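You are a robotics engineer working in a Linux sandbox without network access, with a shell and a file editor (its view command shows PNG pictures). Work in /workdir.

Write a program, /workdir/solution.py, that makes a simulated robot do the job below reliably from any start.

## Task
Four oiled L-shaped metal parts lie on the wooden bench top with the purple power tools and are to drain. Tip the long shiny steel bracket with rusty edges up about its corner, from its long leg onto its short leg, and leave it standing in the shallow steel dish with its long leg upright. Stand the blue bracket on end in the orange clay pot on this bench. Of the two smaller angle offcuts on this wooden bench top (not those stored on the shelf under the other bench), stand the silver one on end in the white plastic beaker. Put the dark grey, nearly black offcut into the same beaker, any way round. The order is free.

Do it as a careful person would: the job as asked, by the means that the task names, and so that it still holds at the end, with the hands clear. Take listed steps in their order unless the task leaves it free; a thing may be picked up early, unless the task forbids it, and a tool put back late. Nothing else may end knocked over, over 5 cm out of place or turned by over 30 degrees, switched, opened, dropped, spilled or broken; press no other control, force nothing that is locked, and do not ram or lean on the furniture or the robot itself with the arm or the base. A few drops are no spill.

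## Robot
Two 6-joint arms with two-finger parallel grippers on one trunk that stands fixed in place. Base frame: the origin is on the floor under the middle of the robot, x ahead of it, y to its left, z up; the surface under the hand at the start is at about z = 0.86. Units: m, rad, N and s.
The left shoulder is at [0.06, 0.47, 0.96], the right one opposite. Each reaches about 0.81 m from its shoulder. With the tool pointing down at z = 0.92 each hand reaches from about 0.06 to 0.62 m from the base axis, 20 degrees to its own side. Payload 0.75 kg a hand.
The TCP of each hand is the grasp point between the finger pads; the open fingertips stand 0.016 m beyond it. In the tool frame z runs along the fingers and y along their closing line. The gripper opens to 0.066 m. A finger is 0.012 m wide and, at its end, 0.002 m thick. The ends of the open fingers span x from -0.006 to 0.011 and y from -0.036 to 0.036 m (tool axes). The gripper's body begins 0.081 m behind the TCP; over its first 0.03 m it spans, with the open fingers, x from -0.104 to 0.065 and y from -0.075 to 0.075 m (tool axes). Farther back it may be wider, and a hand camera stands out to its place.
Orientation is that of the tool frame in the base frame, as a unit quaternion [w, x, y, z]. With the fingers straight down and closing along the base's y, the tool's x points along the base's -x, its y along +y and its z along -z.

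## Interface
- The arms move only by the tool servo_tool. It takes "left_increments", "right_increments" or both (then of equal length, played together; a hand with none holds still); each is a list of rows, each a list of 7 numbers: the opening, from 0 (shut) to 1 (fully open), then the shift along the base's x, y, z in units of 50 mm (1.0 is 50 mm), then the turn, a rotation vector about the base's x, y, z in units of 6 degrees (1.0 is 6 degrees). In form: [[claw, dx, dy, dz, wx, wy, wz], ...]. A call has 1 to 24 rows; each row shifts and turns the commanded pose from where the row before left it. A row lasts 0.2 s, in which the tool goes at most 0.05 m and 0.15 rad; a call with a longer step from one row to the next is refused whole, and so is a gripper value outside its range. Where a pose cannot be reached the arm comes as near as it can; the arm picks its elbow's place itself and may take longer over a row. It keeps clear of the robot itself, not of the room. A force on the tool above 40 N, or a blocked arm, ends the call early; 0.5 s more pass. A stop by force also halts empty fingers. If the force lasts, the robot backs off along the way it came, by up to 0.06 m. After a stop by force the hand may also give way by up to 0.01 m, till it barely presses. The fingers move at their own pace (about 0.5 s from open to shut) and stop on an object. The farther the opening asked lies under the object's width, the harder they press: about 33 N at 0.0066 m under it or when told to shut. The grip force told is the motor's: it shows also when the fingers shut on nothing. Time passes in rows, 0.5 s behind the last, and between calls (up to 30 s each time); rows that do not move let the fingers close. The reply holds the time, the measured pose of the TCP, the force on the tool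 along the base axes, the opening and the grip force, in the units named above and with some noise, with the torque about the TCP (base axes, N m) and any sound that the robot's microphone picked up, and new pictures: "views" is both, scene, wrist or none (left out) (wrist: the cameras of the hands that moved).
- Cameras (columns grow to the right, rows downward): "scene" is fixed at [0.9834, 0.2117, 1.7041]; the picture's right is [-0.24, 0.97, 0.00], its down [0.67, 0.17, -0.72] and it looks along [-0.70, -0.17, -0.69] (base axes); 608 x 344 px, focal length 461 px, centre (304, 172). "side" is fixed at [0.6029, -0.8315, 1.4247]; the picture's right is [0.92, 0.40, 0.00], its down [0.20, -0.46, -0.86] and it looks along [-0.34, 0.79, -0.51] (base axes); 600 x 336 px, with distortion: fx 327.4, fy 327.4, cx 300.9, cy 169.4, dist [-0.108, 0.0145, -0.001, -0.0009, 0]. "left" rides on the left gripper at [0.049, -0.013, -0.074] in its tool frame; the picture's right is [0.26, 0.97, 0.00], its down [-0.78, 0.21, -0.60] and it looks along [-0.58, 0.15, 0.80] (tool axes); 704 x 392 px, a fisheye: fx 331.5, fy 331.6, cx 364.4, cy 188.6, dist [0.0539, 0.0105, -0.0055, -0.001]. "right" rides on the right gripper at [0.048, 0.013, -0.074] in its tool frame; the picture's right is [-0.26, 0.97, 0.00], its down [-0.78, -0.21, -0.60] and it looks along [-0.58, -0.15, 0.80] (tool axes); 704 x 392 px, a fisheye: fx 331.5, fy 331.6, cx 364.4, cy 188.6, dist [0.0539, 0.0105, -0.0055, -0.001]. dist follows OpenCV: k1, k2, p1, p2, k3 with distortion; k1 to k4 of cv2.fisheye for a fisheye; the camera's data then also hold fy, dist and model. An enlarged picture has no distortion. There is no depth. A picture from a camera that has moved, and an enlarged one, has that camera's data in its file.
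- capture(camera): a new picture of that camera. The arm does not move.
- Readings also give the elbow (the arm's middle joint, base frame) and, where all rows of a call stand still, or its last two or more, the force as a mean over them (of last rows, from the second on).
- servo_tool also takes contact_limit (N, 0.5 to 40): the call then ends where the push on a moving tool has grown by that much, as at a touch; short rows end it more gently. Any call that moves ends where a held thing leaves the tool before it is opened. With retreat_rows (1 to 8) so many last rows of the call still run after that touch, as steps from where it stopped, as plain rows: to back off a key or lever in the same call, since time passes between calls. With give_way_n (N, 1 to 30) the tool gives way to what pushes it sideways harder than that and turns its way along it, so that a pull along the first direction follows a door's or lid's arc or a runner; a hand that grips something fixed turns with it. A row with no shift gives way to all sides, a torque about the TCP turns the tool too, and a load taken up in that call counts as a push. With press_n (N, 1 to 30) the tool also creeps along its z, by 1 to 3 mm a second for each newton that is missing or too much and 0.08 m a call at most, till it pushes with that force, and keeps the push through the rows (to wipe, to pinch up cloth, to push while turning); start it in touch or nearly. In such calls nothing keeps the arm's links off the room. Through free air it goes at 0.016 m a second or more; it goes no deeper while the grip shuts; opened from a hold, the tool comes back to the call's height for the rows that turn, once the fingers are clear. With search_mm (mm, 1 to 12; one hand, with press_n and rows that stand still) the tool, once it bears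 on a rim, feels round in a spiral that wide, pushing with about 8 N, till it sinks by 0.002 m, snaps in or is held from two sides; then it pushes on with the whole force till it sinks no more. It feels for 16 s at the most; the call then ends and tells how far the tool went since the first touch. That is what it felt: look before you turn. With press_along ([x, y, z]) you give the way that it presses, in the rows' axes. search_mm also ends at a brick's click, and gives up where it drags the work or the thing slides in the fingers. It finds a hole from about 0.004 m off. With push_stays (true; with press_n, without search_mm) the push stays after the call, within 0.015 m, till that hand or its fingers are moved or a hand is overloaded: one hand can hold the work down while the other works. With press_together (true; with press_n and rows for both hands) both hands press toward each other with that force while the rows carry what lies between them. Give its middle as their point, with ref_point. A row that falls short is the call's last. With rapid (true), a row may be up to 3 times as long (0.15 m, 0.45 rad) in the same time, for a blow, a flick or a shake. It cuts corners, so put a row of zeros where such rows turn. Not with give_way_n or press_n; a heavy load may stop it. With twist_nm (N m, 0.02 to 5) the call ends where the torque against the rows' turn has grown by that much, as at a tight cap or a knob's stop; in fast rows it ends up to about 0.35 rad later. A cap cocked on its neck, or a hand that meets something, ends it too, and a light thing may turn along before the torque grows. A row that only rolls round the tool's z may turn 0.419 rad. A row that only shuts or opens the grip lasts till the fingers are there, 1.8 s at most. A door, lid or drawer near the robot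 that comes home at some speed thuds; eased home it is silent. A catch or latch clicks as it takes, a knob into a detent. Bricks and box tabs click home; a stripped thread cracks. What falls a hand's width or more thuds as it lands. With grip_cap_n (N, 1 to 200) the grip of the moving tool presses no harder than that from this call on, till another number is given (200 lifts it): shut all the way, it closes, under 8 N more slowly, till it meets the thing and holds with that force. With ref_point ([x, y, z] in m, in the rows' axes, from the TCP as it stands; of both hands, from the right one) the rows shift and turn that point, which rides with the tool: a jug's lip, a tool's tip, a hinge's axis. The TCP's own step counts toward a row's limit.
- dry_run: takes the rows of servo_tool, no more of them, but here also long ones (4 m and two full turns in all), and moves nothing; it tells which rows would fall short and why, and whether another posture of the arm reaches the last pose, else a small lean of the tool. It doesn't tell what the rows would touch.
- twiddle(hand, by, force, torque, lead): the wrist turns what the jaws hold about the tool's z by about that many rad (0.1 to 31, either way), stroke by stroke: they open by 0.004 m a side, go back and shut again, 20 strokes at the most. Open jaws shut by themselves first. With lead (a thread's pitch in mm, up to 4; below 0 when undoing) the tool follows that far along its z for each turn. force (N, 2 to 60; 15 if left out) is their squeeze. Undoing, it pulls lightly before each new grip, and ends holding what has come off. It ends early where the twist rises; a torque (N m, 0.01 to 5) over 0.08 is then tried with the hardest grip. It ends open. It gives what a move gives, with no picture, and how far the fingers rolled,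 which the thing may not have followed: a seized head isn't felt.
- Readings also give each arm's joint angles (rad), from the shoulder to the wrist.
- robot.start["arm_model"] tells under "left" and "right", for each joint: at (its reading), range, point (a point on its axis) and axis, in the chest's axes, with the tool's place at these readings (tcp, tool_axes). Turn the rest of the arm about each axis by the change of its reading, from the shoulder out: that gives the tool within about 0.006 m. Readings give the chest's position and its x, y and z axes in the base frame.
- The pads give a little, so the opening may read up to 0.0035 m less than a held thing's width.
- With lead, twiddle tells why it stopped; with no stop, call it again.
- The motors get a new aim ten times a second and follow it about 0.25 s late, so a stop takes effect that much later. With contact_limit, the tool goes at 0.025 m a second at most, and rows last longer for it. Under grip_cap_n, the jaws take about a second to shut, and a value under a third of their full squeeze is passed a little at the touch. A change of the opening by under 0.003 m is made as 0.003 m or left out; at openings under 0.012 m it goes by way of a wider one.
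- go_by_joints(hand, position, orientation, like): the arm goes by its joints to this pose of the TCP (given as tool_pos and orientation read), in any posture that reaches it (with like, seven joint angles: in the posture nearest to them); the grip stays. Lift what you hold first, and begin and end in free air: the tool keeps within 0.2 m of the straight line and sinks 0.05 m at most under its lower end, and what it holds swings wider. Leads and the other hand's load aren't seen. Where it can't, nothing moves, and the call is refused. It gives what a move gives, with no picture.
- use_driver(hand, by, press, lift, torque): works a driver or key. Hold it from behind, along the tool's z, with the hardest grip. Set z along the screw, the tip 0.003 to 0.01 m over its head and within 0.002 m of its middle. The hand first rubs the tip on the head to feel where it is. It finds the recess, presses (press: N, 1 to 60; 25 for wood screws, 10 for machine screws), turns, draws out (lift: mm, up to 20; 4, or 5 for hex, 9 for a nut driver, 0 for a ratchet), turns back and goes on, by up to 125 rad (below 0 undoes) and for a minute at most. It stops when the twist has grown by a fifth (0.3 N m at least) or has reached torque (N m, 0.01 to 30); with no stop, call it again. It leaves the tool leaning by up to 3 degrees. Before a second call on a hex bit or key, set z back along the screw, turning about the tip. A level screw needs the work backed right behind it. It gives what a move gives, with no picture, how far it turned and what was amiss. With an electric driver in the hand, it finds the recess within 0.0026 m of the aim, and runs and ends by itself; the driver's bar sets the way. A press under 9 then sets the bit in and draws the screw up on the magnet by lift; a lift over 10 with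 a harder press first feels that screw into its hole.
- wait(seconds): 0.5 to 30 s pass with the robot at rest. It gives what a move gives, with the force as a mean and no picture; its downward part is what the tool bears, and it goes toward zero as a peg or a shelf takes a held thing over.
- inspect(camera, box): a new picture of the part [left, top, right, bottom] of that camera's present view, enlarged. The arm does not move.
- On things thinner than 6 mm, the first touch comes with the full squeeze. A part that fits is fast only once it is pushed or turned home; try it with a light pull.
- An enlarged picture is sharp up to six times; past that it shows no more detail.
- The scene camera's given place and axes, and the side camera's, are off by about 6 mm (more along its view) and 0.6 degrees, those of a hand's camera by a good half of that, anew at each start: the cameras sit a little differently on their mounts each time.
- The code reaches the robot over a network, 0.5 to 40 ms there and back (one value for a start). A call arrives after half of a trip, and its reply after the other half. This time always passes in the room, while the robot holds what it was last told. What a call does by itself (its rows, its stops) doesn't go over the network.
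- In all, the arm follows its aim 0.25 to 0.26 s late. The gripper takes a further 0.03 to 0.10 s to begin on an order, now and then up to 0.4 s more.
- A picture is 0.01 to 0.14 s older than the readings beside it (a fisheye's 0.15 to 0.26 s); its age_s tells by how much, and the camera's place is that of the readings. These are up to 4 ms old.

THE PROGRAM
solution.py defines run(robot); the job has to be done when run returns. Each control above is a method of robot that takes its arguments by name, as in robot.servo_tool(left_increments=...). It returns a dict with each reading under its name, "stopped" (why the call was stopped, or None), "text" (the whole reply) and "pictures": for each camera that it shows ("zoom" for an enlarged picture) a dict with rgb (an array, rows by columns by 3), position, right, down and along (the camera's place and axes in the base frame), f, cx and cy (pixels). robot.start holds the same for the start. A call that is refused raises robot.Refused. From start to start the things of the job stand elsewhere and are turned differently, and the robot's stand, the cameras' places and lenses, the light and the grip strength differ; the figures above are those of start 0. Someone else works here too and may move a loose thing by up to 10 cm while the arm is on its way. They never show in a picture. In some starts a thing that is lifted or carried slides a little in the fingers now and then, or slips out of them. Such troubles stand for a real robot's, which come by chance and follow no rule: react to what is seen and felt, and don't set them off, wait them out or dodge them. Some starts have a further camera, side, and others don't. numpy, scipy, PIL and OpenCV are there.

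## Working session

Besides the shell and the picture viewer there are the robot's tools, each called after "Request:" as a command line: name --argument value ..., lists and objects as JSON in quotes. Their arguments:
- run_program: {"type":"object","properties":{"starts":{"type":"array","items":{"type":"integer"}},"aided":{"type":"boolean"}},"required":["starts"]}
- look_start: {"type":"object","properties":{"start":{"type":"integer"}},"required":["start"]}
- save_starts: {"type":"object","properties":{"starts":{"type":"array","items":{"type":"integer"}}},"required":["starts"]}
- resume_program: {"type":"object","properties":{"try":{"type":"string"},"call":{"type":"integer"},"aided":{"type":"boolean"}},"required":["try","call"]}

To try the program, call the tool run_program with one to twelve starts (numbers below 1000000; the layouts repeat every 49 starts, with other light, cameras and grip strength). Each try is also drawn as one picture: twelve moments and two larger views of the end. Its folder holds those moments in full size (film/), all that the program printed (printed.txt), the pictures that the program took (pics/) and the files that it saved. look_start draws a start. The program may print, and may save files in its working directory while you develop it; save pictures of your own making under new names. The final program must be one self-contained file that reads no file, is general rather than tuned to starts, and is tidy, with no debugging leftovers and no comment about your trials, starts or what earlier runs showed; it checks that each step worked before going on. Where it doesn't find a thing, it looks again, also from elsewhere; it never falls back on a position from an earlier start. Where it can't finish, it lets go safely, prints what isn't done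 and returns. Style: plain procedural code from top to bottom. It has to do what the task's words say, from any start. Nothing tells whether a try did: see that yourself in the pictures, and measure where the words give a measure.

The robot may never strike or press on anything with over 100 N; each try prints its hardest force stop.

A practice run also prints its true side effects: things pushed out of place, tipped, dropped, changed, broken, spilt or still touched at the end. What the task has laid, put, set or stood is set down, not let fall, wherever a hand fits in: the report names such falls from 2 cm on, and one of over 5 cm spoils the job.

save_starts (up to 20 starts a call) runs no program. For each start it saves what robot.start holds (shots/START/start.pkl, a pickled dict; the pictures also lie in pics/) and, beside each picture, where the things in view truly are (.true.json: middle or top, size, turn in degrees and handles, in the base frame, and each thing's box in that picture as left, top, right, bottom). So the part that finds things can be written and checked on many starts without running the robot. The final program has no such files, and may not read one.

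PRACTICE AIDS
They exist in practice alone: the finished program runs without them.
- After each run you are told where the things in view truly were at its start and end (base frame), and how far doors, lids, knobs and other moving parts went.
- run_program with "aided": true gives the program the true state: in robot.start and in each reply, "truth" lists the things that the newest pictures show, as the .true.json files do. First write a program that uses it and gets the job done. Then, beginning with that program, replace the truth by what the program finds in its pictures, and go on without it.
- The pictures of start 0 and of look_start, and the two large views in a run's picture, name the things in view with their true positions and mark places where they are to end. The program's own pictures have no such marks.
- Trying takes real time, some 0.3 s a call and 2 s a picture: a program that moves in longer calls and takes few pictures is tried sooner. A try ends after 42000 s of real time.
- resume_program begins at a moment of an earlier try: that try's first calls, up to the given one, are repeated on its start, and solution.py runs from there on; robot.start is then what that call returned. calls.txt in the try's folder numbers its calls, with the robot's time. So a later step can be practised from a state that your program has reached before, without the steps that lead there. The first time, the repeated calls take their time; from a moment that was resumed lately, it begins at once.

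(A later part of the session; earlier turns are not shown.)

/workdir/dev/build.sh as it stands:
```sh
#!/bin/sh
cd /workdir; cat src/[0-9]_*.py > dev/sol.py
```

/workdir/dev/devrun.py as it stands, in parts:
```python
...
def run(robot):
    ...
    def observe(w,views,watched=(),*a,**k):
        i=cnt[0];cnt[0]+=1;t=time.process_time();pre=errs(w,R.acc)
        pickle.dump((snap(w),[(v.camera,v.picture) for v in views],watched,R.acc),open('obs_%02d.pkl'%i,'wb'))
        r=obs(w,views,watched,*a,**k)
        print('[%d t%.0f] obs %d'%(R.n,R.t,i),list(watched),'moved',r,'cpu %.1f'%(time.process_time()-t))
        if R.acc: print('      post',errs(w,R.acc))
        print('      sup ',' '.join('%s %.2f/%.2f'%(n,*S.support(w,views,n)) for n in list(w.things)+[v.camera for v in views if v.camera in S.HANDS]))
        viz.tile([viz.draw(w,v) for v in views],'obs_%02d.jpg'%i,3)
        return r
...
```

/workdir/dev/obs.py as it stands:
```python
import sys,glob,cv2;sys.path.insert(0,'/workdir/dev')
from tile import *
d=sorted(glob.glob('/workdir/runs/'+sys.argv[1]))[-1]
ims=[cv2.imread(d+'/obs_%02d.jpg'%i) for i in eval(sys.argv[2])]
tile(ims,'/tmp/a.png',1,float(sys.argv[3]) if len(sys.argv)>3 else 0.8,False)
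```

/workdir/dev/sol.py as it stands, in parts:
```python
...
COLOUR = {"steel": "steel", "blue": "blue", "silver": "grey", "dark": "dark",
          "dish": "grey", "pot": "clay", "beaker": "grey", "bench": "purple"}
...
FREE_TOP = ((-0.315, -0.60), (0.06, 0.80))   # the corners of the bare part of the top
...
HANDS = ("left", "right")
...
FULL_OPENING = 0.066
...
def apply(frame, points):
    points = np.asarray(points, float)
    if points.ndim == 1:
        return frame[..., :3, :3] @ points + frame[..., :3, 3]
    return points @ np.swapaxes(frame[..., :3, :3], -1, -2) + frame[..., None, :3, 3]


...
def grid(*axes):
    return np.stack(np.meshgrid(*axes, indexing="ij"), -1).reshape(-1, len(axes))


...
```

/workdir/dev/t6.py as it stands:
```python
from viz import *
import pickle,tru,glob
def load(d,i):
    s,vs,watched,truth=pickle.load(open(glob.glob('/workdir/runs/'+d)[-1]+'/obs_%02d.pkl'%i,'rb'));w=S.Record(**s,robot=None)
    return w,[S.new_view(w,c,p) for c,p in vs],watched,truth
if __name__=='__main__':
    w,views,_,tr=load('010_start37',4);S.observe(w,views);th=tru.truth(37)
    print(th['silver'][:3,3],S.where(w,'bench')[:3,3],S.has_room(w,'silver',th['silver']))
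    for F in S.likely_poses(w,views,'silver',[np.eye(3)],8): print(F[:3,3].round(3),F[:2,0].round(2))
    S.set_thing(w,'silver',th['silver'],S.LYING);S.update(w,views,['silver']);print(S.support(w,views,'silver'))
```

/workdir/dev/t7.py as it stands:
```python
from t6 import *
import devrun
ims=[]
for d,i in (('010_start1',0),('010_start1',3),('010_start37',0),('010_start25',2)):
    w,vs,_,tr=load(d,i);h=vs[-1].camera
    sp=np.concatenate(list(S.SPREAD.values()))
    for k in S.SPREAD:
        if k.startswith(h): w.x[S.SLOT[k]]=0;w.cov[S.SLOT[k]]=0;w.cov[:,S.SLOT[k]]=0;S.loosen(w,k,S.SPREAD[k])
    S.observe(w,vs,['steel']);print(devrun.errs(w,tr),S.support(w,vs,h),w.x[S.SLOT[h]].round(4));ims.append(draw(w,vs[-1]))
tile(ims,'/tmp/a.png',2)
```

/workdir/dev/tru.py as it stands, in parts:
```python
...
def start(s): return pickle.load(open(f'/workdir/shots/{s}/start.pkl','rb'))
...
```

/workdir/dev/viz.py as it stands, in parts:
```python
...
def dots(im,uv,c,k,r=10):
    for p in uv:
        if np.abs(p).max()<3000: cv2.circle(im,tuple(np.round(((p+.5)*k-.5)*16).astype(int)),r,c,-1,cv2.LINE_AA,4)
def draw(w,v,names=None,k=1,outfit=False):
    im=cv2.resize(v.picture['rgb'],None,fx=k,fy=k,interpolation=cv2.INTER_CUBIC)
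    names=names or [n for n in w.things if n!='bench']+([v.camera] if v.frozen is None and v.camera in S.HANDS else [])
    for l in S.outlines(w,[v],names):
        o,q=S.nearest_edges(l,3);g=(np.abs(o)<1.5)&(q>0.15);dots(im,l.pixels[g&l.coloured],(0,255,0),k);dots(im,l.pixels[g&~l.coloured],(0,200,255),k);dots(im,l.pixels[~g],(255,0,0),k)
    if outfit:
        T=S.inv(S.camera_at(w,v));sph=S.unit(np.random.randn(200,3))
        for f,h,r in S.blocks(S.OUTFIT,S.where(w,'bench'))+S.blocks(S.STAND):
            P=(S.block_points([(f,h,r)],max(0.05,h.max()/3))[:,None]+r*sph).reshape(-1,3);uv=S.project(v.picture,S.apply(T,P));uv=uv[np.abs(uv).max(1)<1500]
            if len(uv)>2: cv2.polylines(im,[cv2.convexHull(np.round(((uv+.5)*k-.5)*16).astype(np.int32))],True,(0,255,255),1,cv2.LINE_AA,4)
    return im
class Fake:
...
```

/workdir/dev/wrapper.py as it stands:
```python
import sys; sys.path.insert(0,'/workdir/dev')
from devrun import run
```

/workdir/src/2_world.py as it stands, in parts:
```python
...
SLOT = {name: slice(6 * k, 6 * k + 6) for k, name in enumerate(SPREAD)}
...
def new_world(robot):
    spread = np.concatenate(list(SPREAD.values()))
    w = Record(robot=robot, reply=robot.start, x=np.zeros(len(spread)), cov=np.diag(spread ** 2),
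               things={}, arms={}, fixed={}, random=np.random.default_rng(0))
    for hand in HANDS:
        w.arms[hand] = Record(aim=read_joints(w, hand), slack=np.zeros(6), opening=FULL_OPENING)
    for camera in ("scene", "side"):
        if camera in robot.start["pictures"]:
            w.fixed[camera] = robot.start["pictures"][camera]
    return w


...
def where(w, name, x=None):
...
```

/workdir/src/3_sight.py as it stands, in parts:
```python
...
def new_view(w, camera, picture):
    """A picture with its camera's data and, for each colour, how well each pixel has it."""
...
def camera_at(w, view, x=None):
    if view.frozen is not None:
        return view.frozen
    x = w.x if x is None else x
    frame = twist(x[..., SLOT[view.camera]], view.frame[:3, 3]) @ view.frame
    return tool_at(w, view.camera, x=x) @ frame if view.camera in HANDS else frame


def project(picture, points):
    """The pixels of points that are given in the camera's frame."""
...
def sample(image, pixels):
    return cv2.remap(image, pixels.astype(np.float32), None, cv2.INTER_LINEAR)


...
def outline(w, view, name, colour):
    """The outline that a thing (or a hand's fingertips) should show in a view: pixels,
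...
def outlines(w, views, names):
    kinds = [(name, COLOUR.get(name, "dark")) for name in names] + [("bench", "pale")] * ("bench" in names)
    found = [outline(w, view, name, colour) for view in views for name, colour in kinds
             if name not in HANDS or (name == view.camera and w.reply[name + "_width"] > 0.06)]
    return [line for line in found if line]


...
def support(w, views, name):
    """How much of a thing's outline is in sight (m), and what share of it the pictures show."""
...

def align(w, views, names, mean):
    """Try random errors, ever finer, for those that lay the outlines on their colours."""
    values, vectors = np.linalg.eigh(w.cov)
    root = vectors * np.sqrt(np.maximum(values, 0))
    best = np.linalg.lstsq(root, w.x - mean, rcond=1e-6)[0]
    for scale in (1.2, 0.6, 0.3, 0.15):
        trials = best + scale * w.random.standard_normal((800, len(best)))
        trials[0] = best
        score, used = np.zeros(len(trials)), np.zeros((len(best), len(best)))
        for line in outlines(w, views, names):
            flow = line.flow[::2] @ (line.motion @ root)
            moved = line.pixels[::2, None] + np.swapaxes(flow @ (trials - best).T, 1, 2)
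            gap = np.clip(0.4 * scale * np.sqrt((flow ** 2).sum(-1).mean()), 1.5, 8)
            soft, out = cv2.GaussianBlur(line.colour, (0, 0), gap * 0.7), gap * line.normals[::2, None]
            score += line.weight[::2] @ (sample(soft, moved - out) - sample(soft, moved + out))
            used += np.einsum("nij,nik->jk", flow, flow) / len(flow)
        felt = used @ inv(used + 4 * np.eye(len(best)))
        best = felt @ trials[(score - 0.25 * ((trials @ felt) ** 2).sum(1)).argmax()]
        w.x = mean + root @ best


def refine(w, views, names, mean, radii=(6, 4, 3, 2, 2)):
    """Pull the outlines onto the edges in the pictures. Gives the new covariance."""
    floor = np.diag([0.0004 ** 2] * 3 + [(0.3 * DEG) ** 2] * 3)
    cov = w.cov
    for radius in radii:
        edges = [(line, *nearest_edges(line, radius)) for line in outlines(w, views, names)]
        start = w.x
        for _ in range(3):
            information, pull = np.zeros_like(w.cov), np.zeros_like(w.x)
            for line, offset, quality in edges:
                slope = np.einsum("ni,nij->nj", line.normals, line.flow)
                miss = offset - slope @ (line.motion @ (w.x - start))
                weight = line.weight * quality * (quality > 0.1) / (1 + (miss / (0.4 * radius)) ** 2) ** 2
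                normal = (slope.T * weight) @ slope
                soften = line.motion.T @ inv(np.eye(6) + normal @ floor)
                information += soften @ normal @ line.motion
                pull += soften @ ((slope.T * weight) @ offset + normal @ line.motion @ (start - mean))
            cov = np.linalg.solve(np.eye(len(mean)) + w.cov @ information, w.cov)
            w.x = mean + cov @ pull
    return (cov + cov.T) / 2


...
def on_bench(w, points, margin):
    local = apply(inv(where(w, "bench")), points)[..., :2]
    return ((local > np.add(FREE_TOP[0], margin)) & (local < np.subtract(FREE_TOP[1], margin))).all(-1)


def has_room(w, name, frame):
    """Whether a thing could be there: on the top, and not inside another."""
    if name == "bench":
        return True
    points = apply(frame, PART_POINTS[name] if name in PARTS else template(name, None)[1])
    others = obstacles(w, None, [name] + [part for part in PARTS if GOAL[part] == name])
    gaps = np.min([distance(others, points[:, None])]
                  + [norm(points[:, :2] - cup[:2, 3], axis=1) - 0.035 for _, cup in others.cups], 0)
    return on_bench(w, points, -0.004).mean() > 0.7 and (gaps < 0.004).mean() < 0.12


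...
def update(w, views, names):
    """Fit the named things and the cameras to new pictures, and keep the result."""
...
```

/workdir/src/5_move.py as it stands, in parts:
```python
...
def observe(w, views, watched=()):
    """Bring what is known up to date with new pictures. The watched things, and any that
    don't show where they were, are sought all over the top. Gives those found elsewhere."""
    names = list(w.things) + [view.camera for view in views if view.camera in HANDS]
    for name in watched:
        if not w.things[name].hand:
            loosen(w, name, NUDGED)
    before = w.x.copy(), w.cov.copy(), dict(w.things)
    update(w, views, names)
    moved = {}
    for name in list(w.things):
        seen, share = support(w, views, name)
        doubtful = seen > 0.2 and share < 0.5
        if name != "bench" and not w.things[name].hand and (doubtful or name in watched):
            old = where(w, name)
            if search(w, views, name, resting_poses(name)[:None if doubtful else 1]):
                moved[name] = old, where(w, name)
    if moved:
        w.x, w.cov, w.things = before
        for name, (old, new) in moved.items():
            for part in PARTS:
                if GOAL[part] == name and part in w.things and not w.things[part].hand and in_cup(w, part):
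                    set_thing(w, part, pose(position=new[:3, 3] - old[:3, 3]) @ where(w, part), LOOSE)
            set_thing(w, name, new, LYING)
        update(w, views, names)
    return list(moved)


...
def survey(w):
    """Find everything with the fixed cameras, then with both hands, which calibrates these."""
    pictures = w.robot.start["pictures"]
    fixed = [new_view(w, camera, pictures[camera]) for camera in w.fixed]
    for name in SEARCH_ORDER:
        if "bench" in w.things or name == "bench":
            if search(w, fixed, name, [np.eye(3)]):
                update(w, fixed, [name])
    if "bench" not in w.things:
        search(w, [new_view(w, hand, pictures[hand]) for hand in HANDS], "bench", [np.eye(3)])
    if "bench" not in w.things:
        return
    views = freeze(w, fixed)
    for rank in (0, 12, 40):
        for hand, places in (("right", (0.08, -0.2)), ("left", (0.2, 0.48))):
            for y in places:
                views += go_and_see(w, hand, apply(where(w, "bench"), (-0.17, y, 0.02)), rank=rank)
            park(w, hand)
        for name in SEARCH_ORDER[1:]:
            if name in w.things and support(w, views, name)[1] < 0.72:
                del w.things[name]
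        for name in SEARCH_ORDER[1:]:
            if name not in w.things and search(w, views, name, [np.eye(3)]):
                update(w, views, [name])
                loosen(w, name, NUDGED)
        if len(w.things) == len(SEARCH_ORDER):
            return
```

View /tmp/a.png

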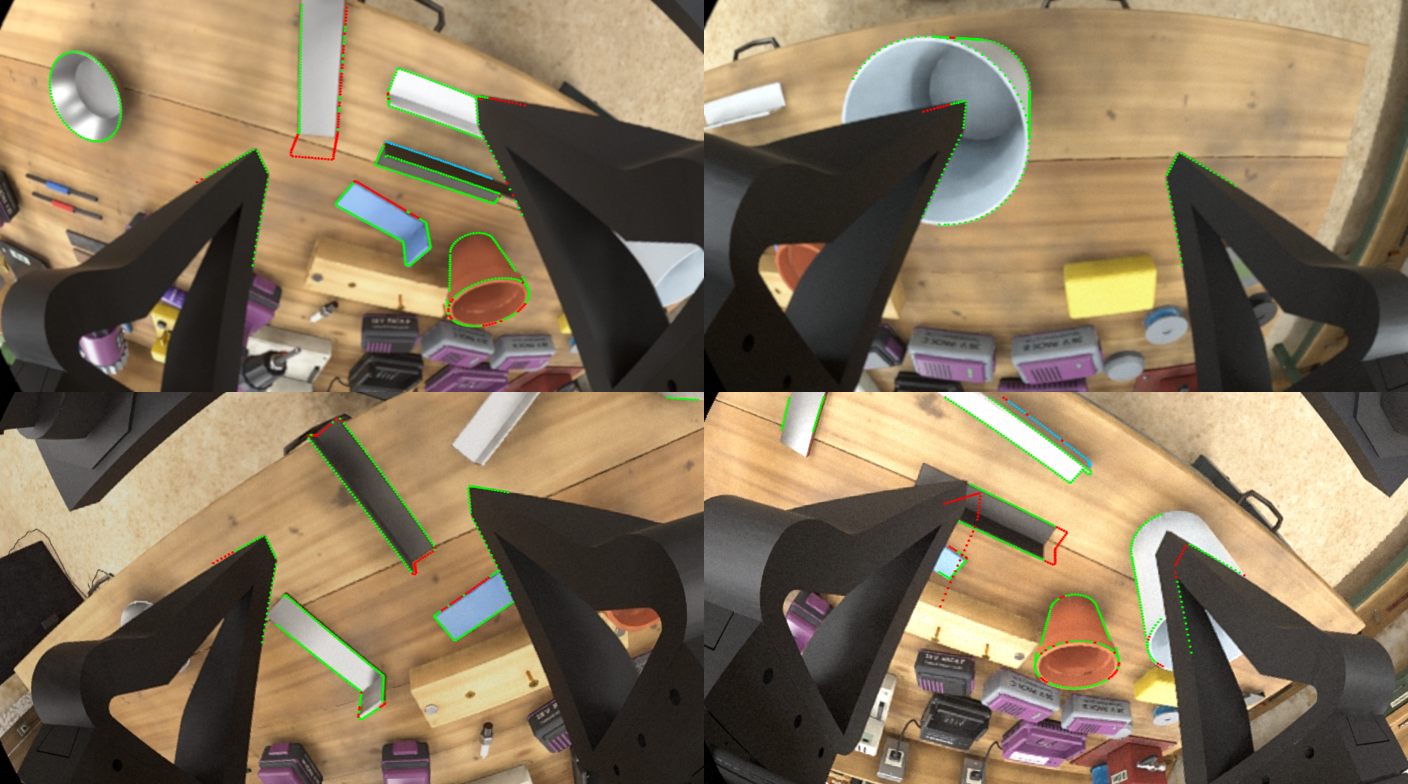

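```bash
cd /workdir; python - <<'E'
p='src/3_sight.py';s=open(p).read()
a=s.index('def align(');b=s.index('def refine(')
s=s[:a]+'''def align(w, views, names, mean):
    """Try errors for those that lay the outlines on their colours: at random and ever finer,
    then along each direction in which the outlines can still slide."""
    values, vectors = np.linalg.eigh(w.cov)
    root = vectors * np.sqrt(np.maximum(values, 0))
    best = np.linalg.lstsq(root, w.x - mean, rcond=1e-6)[0]
    for scale in (1.2, 0.6, 0.3, 0.15, 0.0, 0.0):
        lines = outlines(w, views, names)
        flows = [line.flow[::2] @ (line.motion @ root) for line in lines]
        across = [np.einsum("ni,nij->nj", line.normals[::2], flow) for line, flow in zip(lines, flows)]
        strength, directions = np.linalg.eigh(sum((a.T @ a / len(a) for a in across), np.zeros_like(root)))
        directions = directions[:, strength > 1].T
        if not len(directions):
            return
        steps = (scale * w.random.standard_normal((600, len(directions))) if scale
                 else np.kron(np.linspace(-2.5, 2.5, 41)[:, None], np.eye(len(directions))))
        steps = np.vstack([np.zeros(len(directions)), steps]) @ directions
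        score = -0.25 * ((best + steps) ** 2).sum(1)
        for line, flow in zip(lines, flows):
            moved = line.pixels[::2, None] + np.swapaxes(flow @ steps.T, 1, 2)
            gap = np.clip(0.4 * scale * np.sqrt((flow ** 2).sum(-1).mean()), 2, 8)
            soft, out = cv2.GaussianBlur(line.colour, (0, 0), gap * 0.7), gap * line.normals[::2, None]
            score += line.weight[::2] @ (sample(soft, moved - out) - sample(soft, moved + out))
        best = best + steps[score.argmax()]
        w.x = mean + root @ best


'''+s[b:]
s=s.replace('on_bench(w, points, -0.004).mean() > 0.7 and','on_bench(w, points.mean(0), 0.0) and')
s=s.replace('''    kinds = [(name, COLOUR.get(name, "dark")) for name in names] + [("bench", "pale")] * ("bench" in names)
    found = [outline(w, view, name, colour) for view in views for name, colour in kinds
             if name not in HANDS or (name == view.camera and w.reply[name + "_width"] > 0.06)]
''','''    kinds = [(name, COLOUR.get(name, "dark")) for name in names] + [("bench", "pale")] * ("bench" in names)
    found = [outline(w, view, name, colour) for view in views for name, colour in kinds]
''')
s+='''

def fit_fingers(w, view):
    """Learn how a hand's camera sits on its mount from where it sees the open fingers."""
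    hand, kept = view.camera, (w.x.copy(), w.cov.copy(), dict(w.things))
    if w.arms[hand].sighted or w.reply[hand + "_width"] < 0.06:
        return
    for _ in range(3):
        update(w, [view], [hand])
        w.arms[hand].sighted = support(w, [view], hand)[1] > 0.7
        if w.arms[hand].sighted:
            return
        w.x, w.cov, w.things = kept[0].copy(), kept[1].copy(), dict(kept[2])
'''
open(p,'w').write(s)
p='src/2_world.py';s=open(p).read()
s=s.replace('opening=FULL_OPENING)','opening=FULL_OPENING,\n                              holding=0.0, sighted=False)')
open(p,'w').write(s)
p='src/5_move.py';s=open(p).read()
s=s.replace('''    names = list(w.things) + [view.camera for view in views if view.camera in HANDS]
''','''    names = list(w.things)
    for view in views:
        if view.camera in HANDS:
            fit_fingers(w, view)
''')
s=s.replace('''    fixed = [new_view(w, camera, pictures[camera]) for camera in w.fixed]
''','''    fixed = [new_view(w, camera, pictures[camera]) for camera in w.fixed]
    for hand in HANDS:
        fit_fingers(w, new_view(w, hand, pictures[hand]))
''')
open(p,'w').write(s)
p='dev/viz.py';s=open(p).read()
s=s.replace("if v.frozen is None and v.camera in S.HANDS else","if v.frozen is None and v.camera in S.HANDS and w.reply[v.camera+'_width']>0.06 else")
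s=s.replace("    if outfit:","    if 'bench' in w.things: dots(im,S.project(v.picture,S.apply(S.inv(S.camera_at(w,v))@S.where(w,'bench'),S.grid([S.FREE_TOP[0][0]],np.arange(-.6,.8,.02),[0.]))),(255,255,0),k,16)\n    if outfit:")
open(p,'w').write(s)
p='dev/devrun.py';s=open(p).read()
s=s.replace("for n in list(w.things)+[v.camera for v in views if v.camera in S.HANDS]))","for n in list(w.things)))")
open(p,'w').write(s)
E
sh dev/build.sh; cd dev; export OMP_NUM_THREADS=1 OPENBLAS_NUM_THREADS=1; sed -i 's/    S.observe(w,vs,\[.steel.\]);print(devrun.errs(w,tr),S.support(w,vs,h)/    w.arms[h].sighted=False;S.observe(w,vs,["steel","dark"]);print(devrun.errs(w,tr),S.support(w,vs[-1:],h)/' t7.py
cat > t8.py <<'E'
from viz import *
import tru,os
R=[]
for s in sorted(map(int,os.listdir('../shots'))):
    st=tru.start(s);w=S.new_world(Fake(st))
    for h in S.HANDS:
        v=S.new_view(w,h,st['pictures'][h]);S.fit_fingers(w,v);R.append([w.arms[h].sighted,S.support(w,[v],h)[1],*w.x[S.SLOT[h]]*1000])
R=np.array(R);print(R[:,0].mean(),np.sort(R[:,1])[:15].round(2),np.median(R[:,1]));g=R[:,0]>0;print(R[g].mean(0).round(2),R[g].std(0).round(2))
E
(python t7.py; python t8.py) & python find49.py '[1,25,37,39,3]' | sed 's/([0-9.]*,/(/g'; wait
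```

```text
pot(-4 -1 0) beaker(-3 2 0) blue(-6 -1 1 y-1) dark(-4 -1 -0 y-0) dish(-7 -0 -1) steel(-2 -0 0 y-0) silver(-5 -1 -0 y0) (np.float64(0.14247309615648396), np.float64(0.869413815770973)) [-0.0018 -0.0018  0.0045 -0.0001 -0.0011  0.0009]
pot(-3 -1 0) beaker(-2 1 0) blue(-4 -2 1 y-1) dark(-3 -1 -0 y-0) dish(-5 -1 -1) steel(-5 -3 -0 y0) silver(-3 -1 -0 y0) (np.float64(0.14247309615648396), np.float64(0.8822412547617965)) [-0.001  -0.0017  0.0026  0.0013 -0.0018  0.0004]
pot(5 -1 0) beaker(6 -1 0) blue(5 -1 1 y-0) dark(7 0 -0 y0) dish(9 2 -0) steel(7 -2 -0 y0) (np.float64(0.14247309615648396), np.float64(0.9574508561756582)) [ 0.0006 -0.0013 -0.0031  0.0004  0.0025  0.0009]
pot(1 4 0) beaker(2 3 0) blue(1 3 1 y-0) dark(1 3 -0 y0) dish(2 4 -1) steel(2 1 0 y-0) silver(1 2 -0 y0) (np.float64(0.14247309615648396), np.float64(0.7303133005364215)) [ 0.0018  0.0015 -0.0051  0.0012 -0.0034 -0.0027]
1.0 [0.7  0.74 0.75 0.76 0.76 0.76 0.77 0.77 0.78 0.78 0.78 0.78 0.78 0.79 0.79] 0.8497302403287501
[ 1.    0.85 -0.24 -0.17  0.03 -0.   -0.65 -0.02] [0.   0.05 2.81 2.27 3.36 2.67 0.85 2.19]
1 16s bench 6(0.83) pot 3(0.77) beaker 3(0.90) blue 9(0.87) dark 4(0.95) dish 7(0.99) steel 8(0.90) silver 5(0.91)
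25 16s bench 3(0.85) pot 3(0.80) beaker 2(0.96) blue 3(0.91) dark !!nan(0.00) dish 3(0.97) steel 2(0.81) silver 4(0.93)
37 15s bench 13(0.85) pot 11(0.80) beaker 13(0.93) blue 11(0.79) dark 15(0.88) dish 17(0.99) steel 14(0.87) silver 15(0.90)
39 15s bench 4(0.74) pot 5(0.84) beaker 6(0.96) blue 5(0.76) dark 2(0.62) dish 4(1.00) steel 7(0.94) silver !!351(0.81)
3 15s bench 4(0.85) pot 6(0.83) beaker 5(0.96) blue 4(0.94) dark 6(0.60) dish 4(0.99) steel 2(0.88) silver 5(0.98)
```

View /tmp/a.png

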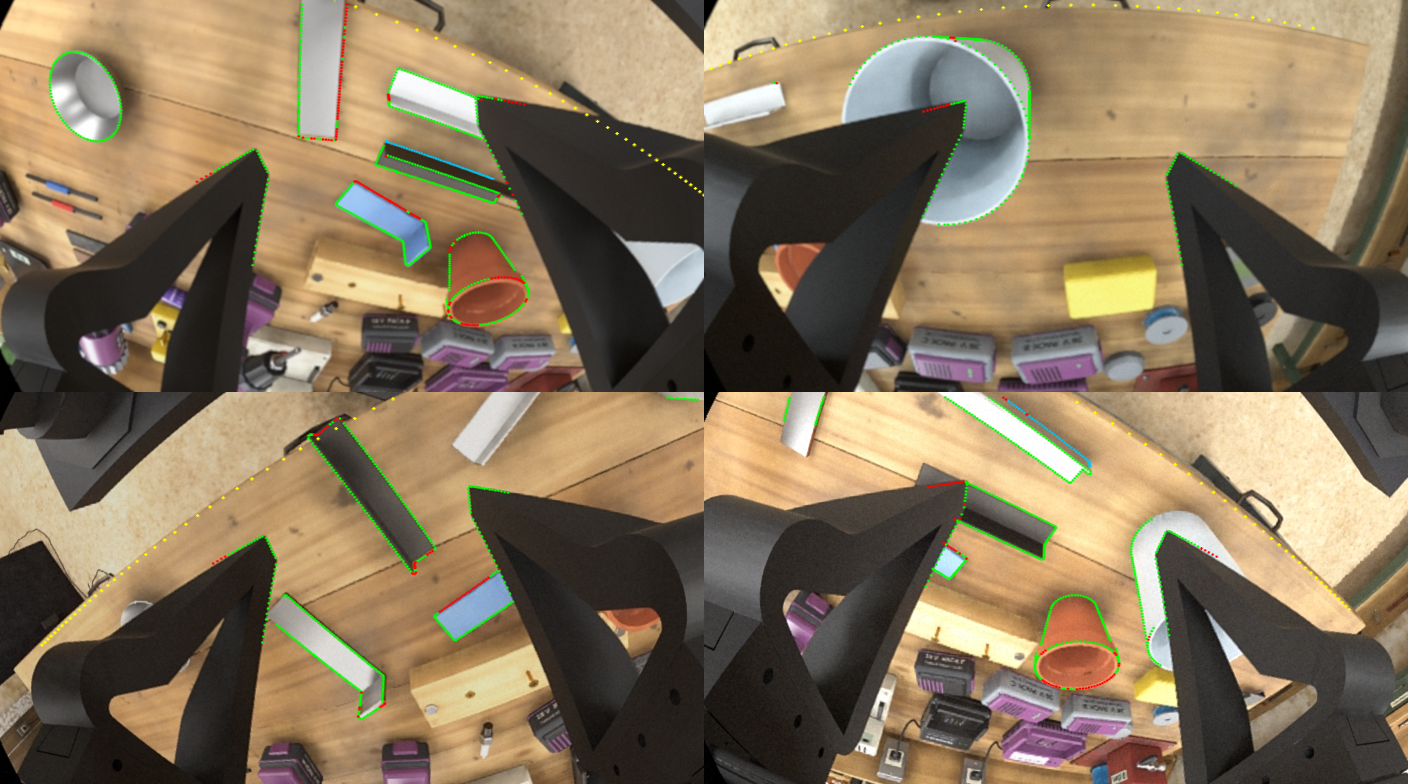

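```bash
cd /workdir; sed -i 's/support(w, \[view\], hand)\[1\] > 0.7/support(w, [view], hand)[1] > 0.65/' src/3_sight.py; sed -i 's/"mode":"survey"/"mode":"full"/' dev/opt.json; sh dev/build.sh
```

```text
(no output)
```

Request:
run_program --starts '[3,6]' --aided true

```text
start 3: the program ran to its end; ended at 666 s after 334 calls; force stops 0; side effects: parts dish tipped; parts dish was pushed out of place; picture: runs/011_start3/film.png
truly, at the start (base frame, m): gate bracket middle [0.511, -0.237, 0.885], turned -170.0 degrees; steel parts dish middle [0.501, -0.355, 0.876], turned 97.0 degrees; powder coated bracket middle [0.555, 0.05, 0.882], turned -90.0 degrees; clay pot middle [0.588, 0.214, 0.906], turned -90.0 degrees; angle offcut middle [0.397, -0.069, 0.875], turned -111.0 degrees; plastic beaker middle [0.413, 0.316, 0.93], turned -166.0 degrees; angle offcut middle [0.501, 0.004, 0.875], turned -92.0 degrees; driver drill chuck middle [0.665, -0.136, 1.036], turned to 0.0 degrees (shut 0.0, open 360.0)
truly, at the end (base frame, m): gate bracket middle [0.585, -0.397, 0.889], turned 155.0 degrees; steel parts dish middle [0.507, -0.359, 0.903], turned 78.0 degrees; powder coated bracket middle [0.586, 0.214, 0.975], turned -30.0 degrees; clay pot middle [0.587, 0.216, 0.906], turned -92.0 degrees; angle offcut middle [0.431, 0.328, 0.944], turned 166.0 degrees; plastic beaker middle [0.413, 0.316, 0.93], turned -166.0 degrees; angle offcut middle [0.418, 0.291, 0.944], turned 166.0 degrees
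truly, parts that move: driver drill chuck turns from 0 (shut) to 360 (open) degrees: 0 at the start, 0 to 0 on the way, 0 at the end; heat gun trigger slides from 0 (shut) to 7 (open) mm: -0 at the start, -0 to -0 on the way, -0 at the end; driver drill trigger slides from 0 (shut) to 7 (open) mm: -0 at the start, -0 to -0 on the way, -0 at the end; bits drawer slides from 0 (shut) to 350 (open) mm: 0 at the start, 0 to 0 on the way, 0 at the end; pack H release button slides from 0 (shut) to 3 (open) mm: -0 at the start, -0 to -0 on the way, -0 at the end; pack G release button slides from 0 (shut) to 3 (open) mm: -0 at the start, -0 to -0 on the way, -0 at the end; right batten screw slides from 0 (shut) to 20 (open) mm: 20 at the start, 20 to 20 on the way, 20 at the end; middle batten screw slides from 0 (shut) to 20 (open) mm: 0 at the start, 0 to 0 on the way, 0 at the end

start 6: the program ran to its end; ended at 1085 s after 406 calls; force stops 1, the hardest at 44 N; side effects: parts dish tipped; parts dish was pushed out of place; picture: runs/011_start6/film.png
truly, at the start (base frame, m): gate bracket middle [0.254, -0.143, 0.885], turned -131.0 degrees; steel parts dish middle [0.343, -0.358, 0.876], turned 66.0 degrees; powder coated bracket middle [0.402, 0.085, 0.882], turned 68.0 degrees; clay pot middle [0.432, 0.282, 0.906], turned 96.0 degrees; angle offcut middle [0.279, 0.072, 0.875], turned -98.0 degrees; plastic beaker middle [0.259, 0.25, 0.93], turned 157.0 degrees; angle offcut middle [0.335, 0.05, 0.875], turned -90.0 degrees; left batten screw middle [0.515, 0.14, 0.904], slid to 0.0 (shut 0.0, open 0.02); heat gun middle [0.555, -0.291, 0.99], turned -10.0 degrees; middle batten screw middle [0.515, 0.07, 0.904], slid to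 0.0 (shut 0.0, open 0.02); glue gun trigger middle [0.58, -0.65, 0.992], slid to -0.0 (shut 0.0, open 0.007); driver drill chuck middle [0.515, -0.085, 1.036], turned to 0.0 degrees (shut 0.0, open 360.0); glue gun switch middle [0.62, -0.652, 1.077], turned to -25.0 degrees (shut -25.0, open 25.0); spliced cable piece middle [0.55, -0.48, 0.864], turned -87.0 degrees; glue gun middle [0.61, -0.647, 0.987], turned 5.0 degrees; spliced cable piece middle [0.59, -0.48, 0.864], turned -87.0 degrees
truly, at the end (base frame, m): gate bracket middle [0.338, -0.423, 0.889], turned 104.0 degrees; steel parts dish middle [0.317, -0.336, 0.903], turned 145.0 degrees; powder coated bracket middle [0.439, 0.294, 0.975], turned 61.0 degrees; clay pot middle [0.432, 0.282, 0.906], turned 96.0 degrees; angle offcut middle [0.281, 0.25, 0.944], turned 5.0 degrees; plastic beaker middle [0.259, 0.25, 0.93], turned 157.0 degrees; angle offcut middle [0.335, 0.05, 0.875], turned -90.0 degrees; sponge middle [0.515, 0.48, 0.878]; garden battery pack middle [0.65, 0.41, 0.887], turned -79.0 degrees; trimmer spool middle [0.61, 0.57, 0.872], turned -90.0 degrees; left batten screw middle [0.515, 0.14, 0.904], slid to 0.0 (shut 0.0, open 0.02); garden battery pack middle [0.65, 0.25, 0.887], turned -98.0 degrees; spare trimmer guard middle [0.507, 0.67, 0.873], turned -90.0 degrees; trimmer spool middle [0.61, 0.65, 0.872], turned -90.0 degrees; pack F release button middle [0.636, 0.156, 0.889], slid to -0.0 (shut 0.0, open 0.003); spool cover middle [0.72, 0.52, 0.872], turned -90.0 degrees
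truly, parts that move: left batten screw slides from 0 (shut) to 20 (open) mm: 0 at the start, 0 to 0 on the way, 0 at the end; middle batten screw slides from 0 (shut) to 20 (open) mm: 0 at the start, 0 to 0 on the way, 0 at the end; glue gun trigger slides from 0 (shut) to 7 (open) mm: -0 at the start, -0 to -0 on the way, -0 at the end; driver drill chuck turns from 0 (shut) to 360 (open) degrees: 0 at the start, 0 to 0 on the way, 0 at the end; glue gun switch turns from -25 (shut) to 25 (open) degrees: -25 at the start, -25 to -25 on the way, -25 at the end; driver drill trigger slides from 0 (shut) to 7 (open) mm: -0 at the start, -0 to -0 on the way, -0 at the end; driver drill direction slider slides from 0 (shut) to 6 (open) mm: 0 at the start, 0 to 0 on the way, 0 at the end; pack G release button slides from 0 (shut) to 3 (open) mm: -0 at the start, -0 to -0 on the way, -0 at the end
```

```bash
cd /workdir; cat > dev/pr.sh <<'E'
#!/bin/sh
# pr.sh run [from] [to] : compact log
grep -v '^$' /workdir/runs/$1/printed.txt | grep -v '      sup ' | cut -c1-${4:-230} | sed -n "${2:-1},${3:-400}p"
E
chmod +x dev/pr.sh; dev/pr.sh 011_start3 24 150
```

```text
      cpu 0 {'cost': np.float64(1.501), 'hand': 'right', 'name': 'steel', 'kind': 'tip', 'opening': np.float64(0.062), 'reach': np.float64(0.132), 'facing': np.int64(1), 'first': np.float64(-0.349), 'last': np.float64(-1.047), 'sl
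[18 t46] pick tip steel right c1.5
[18 t46] park left
[18 t46] travel right
      off [ -4.9  -2.5 -14.5] lag [ -4.9  -2.5 -14.5] w 0.0660 F [-5.9, -3.7, 2.9] calls-> 20
[23 t57] obs 4 ['steel'] moved ['steel'] cpu 14.7
      post pot(-1 0 0) beaker(-1 -2 0) blue(-0 -0 1 y0) dark(0 -1 -0 y1) dish(2 -1 -0) steel(-5 -1 -0 y1) silver(0 -1 -0 y1)
    !! pick: the steel bracket isn't where it was
Setback: the steel bracket isn't where it was
[23 t57] recover tip steel right c1.5
[25 t75] travel right
      off [ 3.  -1.  15.9] lag [ 3.5 -0.8 16.1] w 0.0660 F [-15.3, -13.8, -13.9] calls-> 26
[29 t77] obs 5 ['steel'] moved [] cpu 6.9
      post pot(-1 1 0) beaker(-1 -2 0) blue(-0 -0 1 y0) dark(0 -1 -0 y1) dish(2 -1 -0) steel(-1 -0 -0 y1) silver(0 -1 -0 y1)
[29 t77] next_plan
      cpu 0 {'cost': np.float64(0.858), 'hand': 'right', 'name': 'steel', 'kind': 'tip', 'opening': np.float64(0.062), 'reach': np.float64(0.132), 'facing': np.int64(1), 'first': np.float64(-0.175), 'last': np.float64(-1.047), 'sl
[29 t77] pick tip steel right c0.9
[29 t77] park left
[29 t77] travel right
      off [ -2.1  -0.3 -13.4] lag [ -2.   -0.4 -13. ] w 0.0660 F [4.1, 3.1, 6.0] calls-> 30
[33 t86] obs 6 ['steel'] moved [] cpu 7.1
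      post pot(-1 1 0) beaker(-1 -2 0) blue(-0 -0 1 y0) dark(0 -1 -0 y1) dish(2 -1 -0) steel(-1 -0 -0 y1) silver(0 -1 -0 y1)
[34 t95] settle right
      off [-0.7 -0.  -0.1] lag [-1.1  0.6 -0. ] w 0.0620 F [5.8, 4.1, -5.1] calls-> 36
[39 t97] obs 7 ['steel'] moved [] cpu 7.1
      post pot(-1 1 0) beaker(-1 -2 0) blue(-0 -0 1 y0) dark(0 -1 -0 y1) dish(2 -1 -0) steel(-0 -0 -0 y1) silver(0 -1 -0 y1)
[40 t106] settle right
      off [ 0.7  0.2 -0. ] lag [0.9 0.3 0. ] w 0.0620 F [6.0, 3.2, -3.3] calls-> 42
[42 t108] touch_down right
      off [0.1 0.5 0.8] lag [-0.7  0.3  1.1] w 0.0614 F [-3.0, -1.0, 6.7] calls-> 49
[50 t116] tip_up tip steel right c0.9
[56 t126] obs 8 ['steel'] moved [] cpu 2.1
      post pot(-1 1 0) beaker(-1 -2 0) blue(-0 -0 1 y0) dark(0 -1 -0 y1) dish(2 -1 -0) steel(0 -1 0 t78/78) silver(0 -1 -0 y1)
[57 t130] stand_in_cup right steel
[57 t130] travel right steel
      off [2.6 0.2 2.5] lag [2.2 0.2 2.7] w 0.0397 F [-9.3, -3.5, -2.7] calls-> 58
[61 t134] obs 9 ['steel', 'dish'] moved [] cpu 2.7
      post pot(-1 1 0) beaker(-1 -2 0) blue(-0 -0 1 y0) dark(0 -1 -0 y1) dish(2 -1 -0) steel(2 -0 -1 t80/80) silver(0 -1 -0 y1)
[62 t139] settle right
      off [-0.9  0.4  1.3] lag [-0.5 -0.1  0.4] w 0.0397 F [2.7, 0.3, 2.7] calls-> 62
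[65 t139] obs 10 ['steel', 'dish'] moved [] cpu 2.6
      post pot(-1 1 0) beaker(-1 -2 0) blue(-0 -0 1 y0) dark(0 -1 -0 y1) dish(1 -2 -0) steel(1 -1 2 t89/89) silver(0 -1 -0 y1)
[66 t144] settle right
      off [ 0.5 -0.5 -0.6] lag [ 0.5  0.1 -0.7] w 0.0397 F [-4.9, -2.7, -3.6] calls-> 68
[68 t146] touch_down right
      off [ 2.8 -0.7  0.8] lag [ 2.3 -0.3  1. ] w 0.0397 F [1.7, 2.0, 0.3] calls-> 77
[77 t154] let_go right steel
[82 t161] travel right
      off [ 1.  -1.3 -2.3] lag [ 0.8 -0.9 -2.9] w 0.0660 F [-21.3, -7.0, -12.2] calls-> 83
[86 t165] obs 11 ['steel'] moved [] cpu 11.6
      post pot(-1 0 0) beaker(-1 -2 0) blue(-0 -1 1 y0) dark(0 -2 -0 y1) dish(2 -2 -0) steel(2 1 2 t90/90) silver(-0 -2 -0 y1)
[86 t165] next_plan
      cpu 0 {'cost': np.float64(2.33), 'hand': 'left', 'name': 'silver', 'kind': 'stand', 'opening': np.float64(0.03)}
[86 t165] pick stand silver left c2.3
[86 t165] park right
[86 t165] travel right
      off [-1.  -0.4 10.9] lag [-0.1 -0.4  9.8] w 0.0660 F [9.5, -1.4, 12.6] calls-> 87
[87 t181] travel left
      off [ -1.2   1.6 -18.3] lag [ -1.2   1.7 -18.3] w 0.0660 F [-5.9, 5.7, 4.1] calls-> 89
[92 t188] obs 12 ['silver'] moved [] cpu 6.3
      post pot(-0 0 0) beaker(-0 -2 0) blue(-0 -1 1 y0) dark(0 -1 -0 y1) dish(1 -2 -0) steel(2 1 2 t90/90) silver(0 -2 -0 y0)
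[93 t196] settle left
      off [ 0.3  1.3 -1.1] lag [ 0.   1.1 -1.1] w 0.0300 F [12.9, -11.9, -5.3] calls-> 94
[97 t197] obs 13 ['silver'] moved [] cpu 6.5
      post pot(-1 1 0) beaker(-0 -2 0) blue(-0 -1 1 y0) dark(0 -1 -0 y1) dish(1 -2 -0) steel(2 1 2 t90/90) silver(0 -1 -0 y0)
[98 t206] settle left
      off [-0.5  0.  -0.9] lag [-0.4 -0.2 -0.7] w 0.0300 F [3.5, -0.5, -0.2] calls-> 100
   STOPPED call 102 stopped in row 7 (left hand): the held thing left the tool; the commanded pose is now the measured one
   TEXT 102 stopped in row 7 (left hand): the held thing left the tool; the commanded pose is now the measured one
Setback: stopped in row 7 (left hand): the held thing left the tool; the commanded pose is now the measured one
[102 t212] recover stand silver left c2.3
[104 t214] travel left
      off [ 4.  -4.3  5.5] lag [ 4.4 -4.7  5.2] w 0.0660 F [1.3, 1.0, -6.9] calls-> 105
[108 t217] obs 14 ['silver'] moved ['silver'] cpu 9.9
      post pot(-1 1 0) beaker(-0 -2 0) blue(-0 -0 1 y0) dark(0 -1 -0 y1) dish(1 -2 -0) steel(2 1 2 t90/90) silver(0 -1 -0 y0)
[108 t217] next_plan
      cpu 0 {'cost': np.float64(2.298), 'hand': 'left', 'name': 'silver', 'kind': 'stand', 'opening': np.float64(0.03)}
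[108 t217] pick stand silver left c2.3
[108 t217] park right
[108 t217] travel left
      off [-5.6  4.  -0.3] lag [-5.3  3.8  0.5] w 0.0660 F [2.3, -1.4, 5.6] calls-> 109
[112 t230] obs 15 ['silver'] moved [] cpu 6.2
      post pot(-1 1 0) beaker(-0 -2 0) blue(-0 -0 1 y0) dark(0 -1 -0 y1) dish(1 -2 -0) steel(2 1 2 t90/90) silver(0 -1 -0 y0)
[113 t238] settle left
      off [-0.2  0.9  0.2] lag [-0.5  0.6  0.6] w 0.0300 F [-14.4, 9.7, -0.6] calls-> 117
[120 t242] obs 16 ['silver'] moved [] cpu 6.3
      post pot(-1 1 0) beaker(-1 -2 0) blue(-0 -0 1 y0) dark(-0 -1 -0 y1) dish(1 -2 -0) steel(2 1 2 t90/90) silver(0 -1 -0 y-0)
[121 t250] settle left
      off [0.6 0.2 0.4] lag [0.6 0.  0.6] w 0.0300 F [-5.3, 5.3, 4.2] calls-> 122
[127 t255] obs 17 ['silver'] moved [] cpu 1.8
      post pot(-1 1 0) beaker(-1 -2 0) blue(-0 -0 1 y0) dark(-0 -1 -0 y1) dish(1 -2 -0) steel(2 1 2 t90/90) silver(-0 -1 0 y0 t2/1)
[127 t255] stand_in_cup left silver
[127 t255] travel left silver
      off [ 2.9 -4.4 13.2] lag [ 2.1 -5.5 12.4] w 0.0022 F [12.2, -10.4, 9.5] calls-> 129
[132 t264] obs 18 ['silver', 'beaker'] moved [] cpu 3.1
      post pot(-1 1 0) beaker(0 0 0) blue(-0 -1 1 y0) dark(-0 -1 -0 y1) dish(1 -2 -0) steel(2 1 3 t90/90) silver(-2 -0 1 t88/87)
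[133 t269] settle left
      off [0.2 0.1 1.7] lag [ 0.3 -0.1  2.1] w 0.0022 F [12.2, -10.3, 9.0] calls-> 133
[136 t269] obs 19 ['silver', 'beaker'] moved [] cpu 3.1
      post pot(-1 1 0) beaker(0 1 0) blue(-1 -1 1 y0) dark(-0 -1 -1 y1) dish(1 -2 -0) steel(2 1 3 t90/90) silver(-3 0 0 t90/90)
[137 t276] settle left
      off [ 0.3  0.  -1. ] lag [ 0.2  0.6 -0.9] w 0.0022 F [-9.4, 9.0, -2.7] calls-> 138
[138 t277] touch_down left
      off [ 1.4  0.4 -1.9] lag [1.2 0.4 1. ] w 0.0022 F [-6.9, 6.7, -0.7] calls-> 148
[148 t286] let_go left silver
[153 t294] travel left
      off [ 0.7  0.8 -0.1] lag [ 0.8  0.8 -0. ] w 0.0659 F [-13.9, 5.9, -9.1] calls-> 154
[157 t295] obs 20 ['silver'] moved [] cpu 6.1
      post pot(-2 0 0) beaker(-0 -0 0) blue(-1 -1 1 y0) dark(-1 -1 -1 y1) dish(1 -2 -0) steel(1 1 3 t90/90) silver(-3 2 -2 t88/90)
[157 t295] next_plan
      cpu 0 {'cost': np.float64(2.664), 'hand': 'left', 'name': 'dark', 'kind': 'stand', 'opening': np.float64(0.02)}
[157 t295] pick stand dark left c2.7
[157 t295] park right
[157 t295] travel left
      off [-4.7  5.5 -6.2] lag [-3.4  3.7 -6.8] w 0.0659 F [0.2, 0.4, 4.0] calls-> 158
[161 t305] obs 21 ['dark'] moved [] cpu 5.8
      post pot(-2 0 0) beaker(-0 -0 0) blue(-1 -1 1 y0) dark(-1 -1 -1 y1) dish(1 -3 -0) steel(1 1 2 t90/90) silver(-3 2 -2 t88/90)
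[162 t313] settle left
      off [ 0.2 -1.6 -0.1] lag [ 0.1 -1.5  0.4] w 0.0204 F [3.5, -1.0, -5.5] calls-> 166
[169 t316] obs 22 ['dark'] moved [] cpu 6.7
      post pot(-1 0 0) beaker(-0 -0 0) blue(-1 -1 1 y0) dark(-1 -1 -1 y1) dish(1 -3 -0) steel(1 1 2 t90/90) silver(-3 2 -2 t88/90)
[170 t325] settle left
      off [ 0.8  0.7 -0.2] lag [ 0.7  0.6 -0.2] w 0.0204 F [3.4, -1.1, 6.2] calls-> 171
[176 t330] obs 23 ['dark'] moved [] cpu 2.0
      post pot(-1 0 0) beaker(-0 -0 0) blue(-1 -1 1 y0) dark(-1 -1 -1 y0 t1/2) dish(1 -3 -0) steel(1 1 2 t90/90) silver(-3 2 -2 t88/90)
[176 t330] stand_in_cup left dark
[176 t330] travel left dark
```

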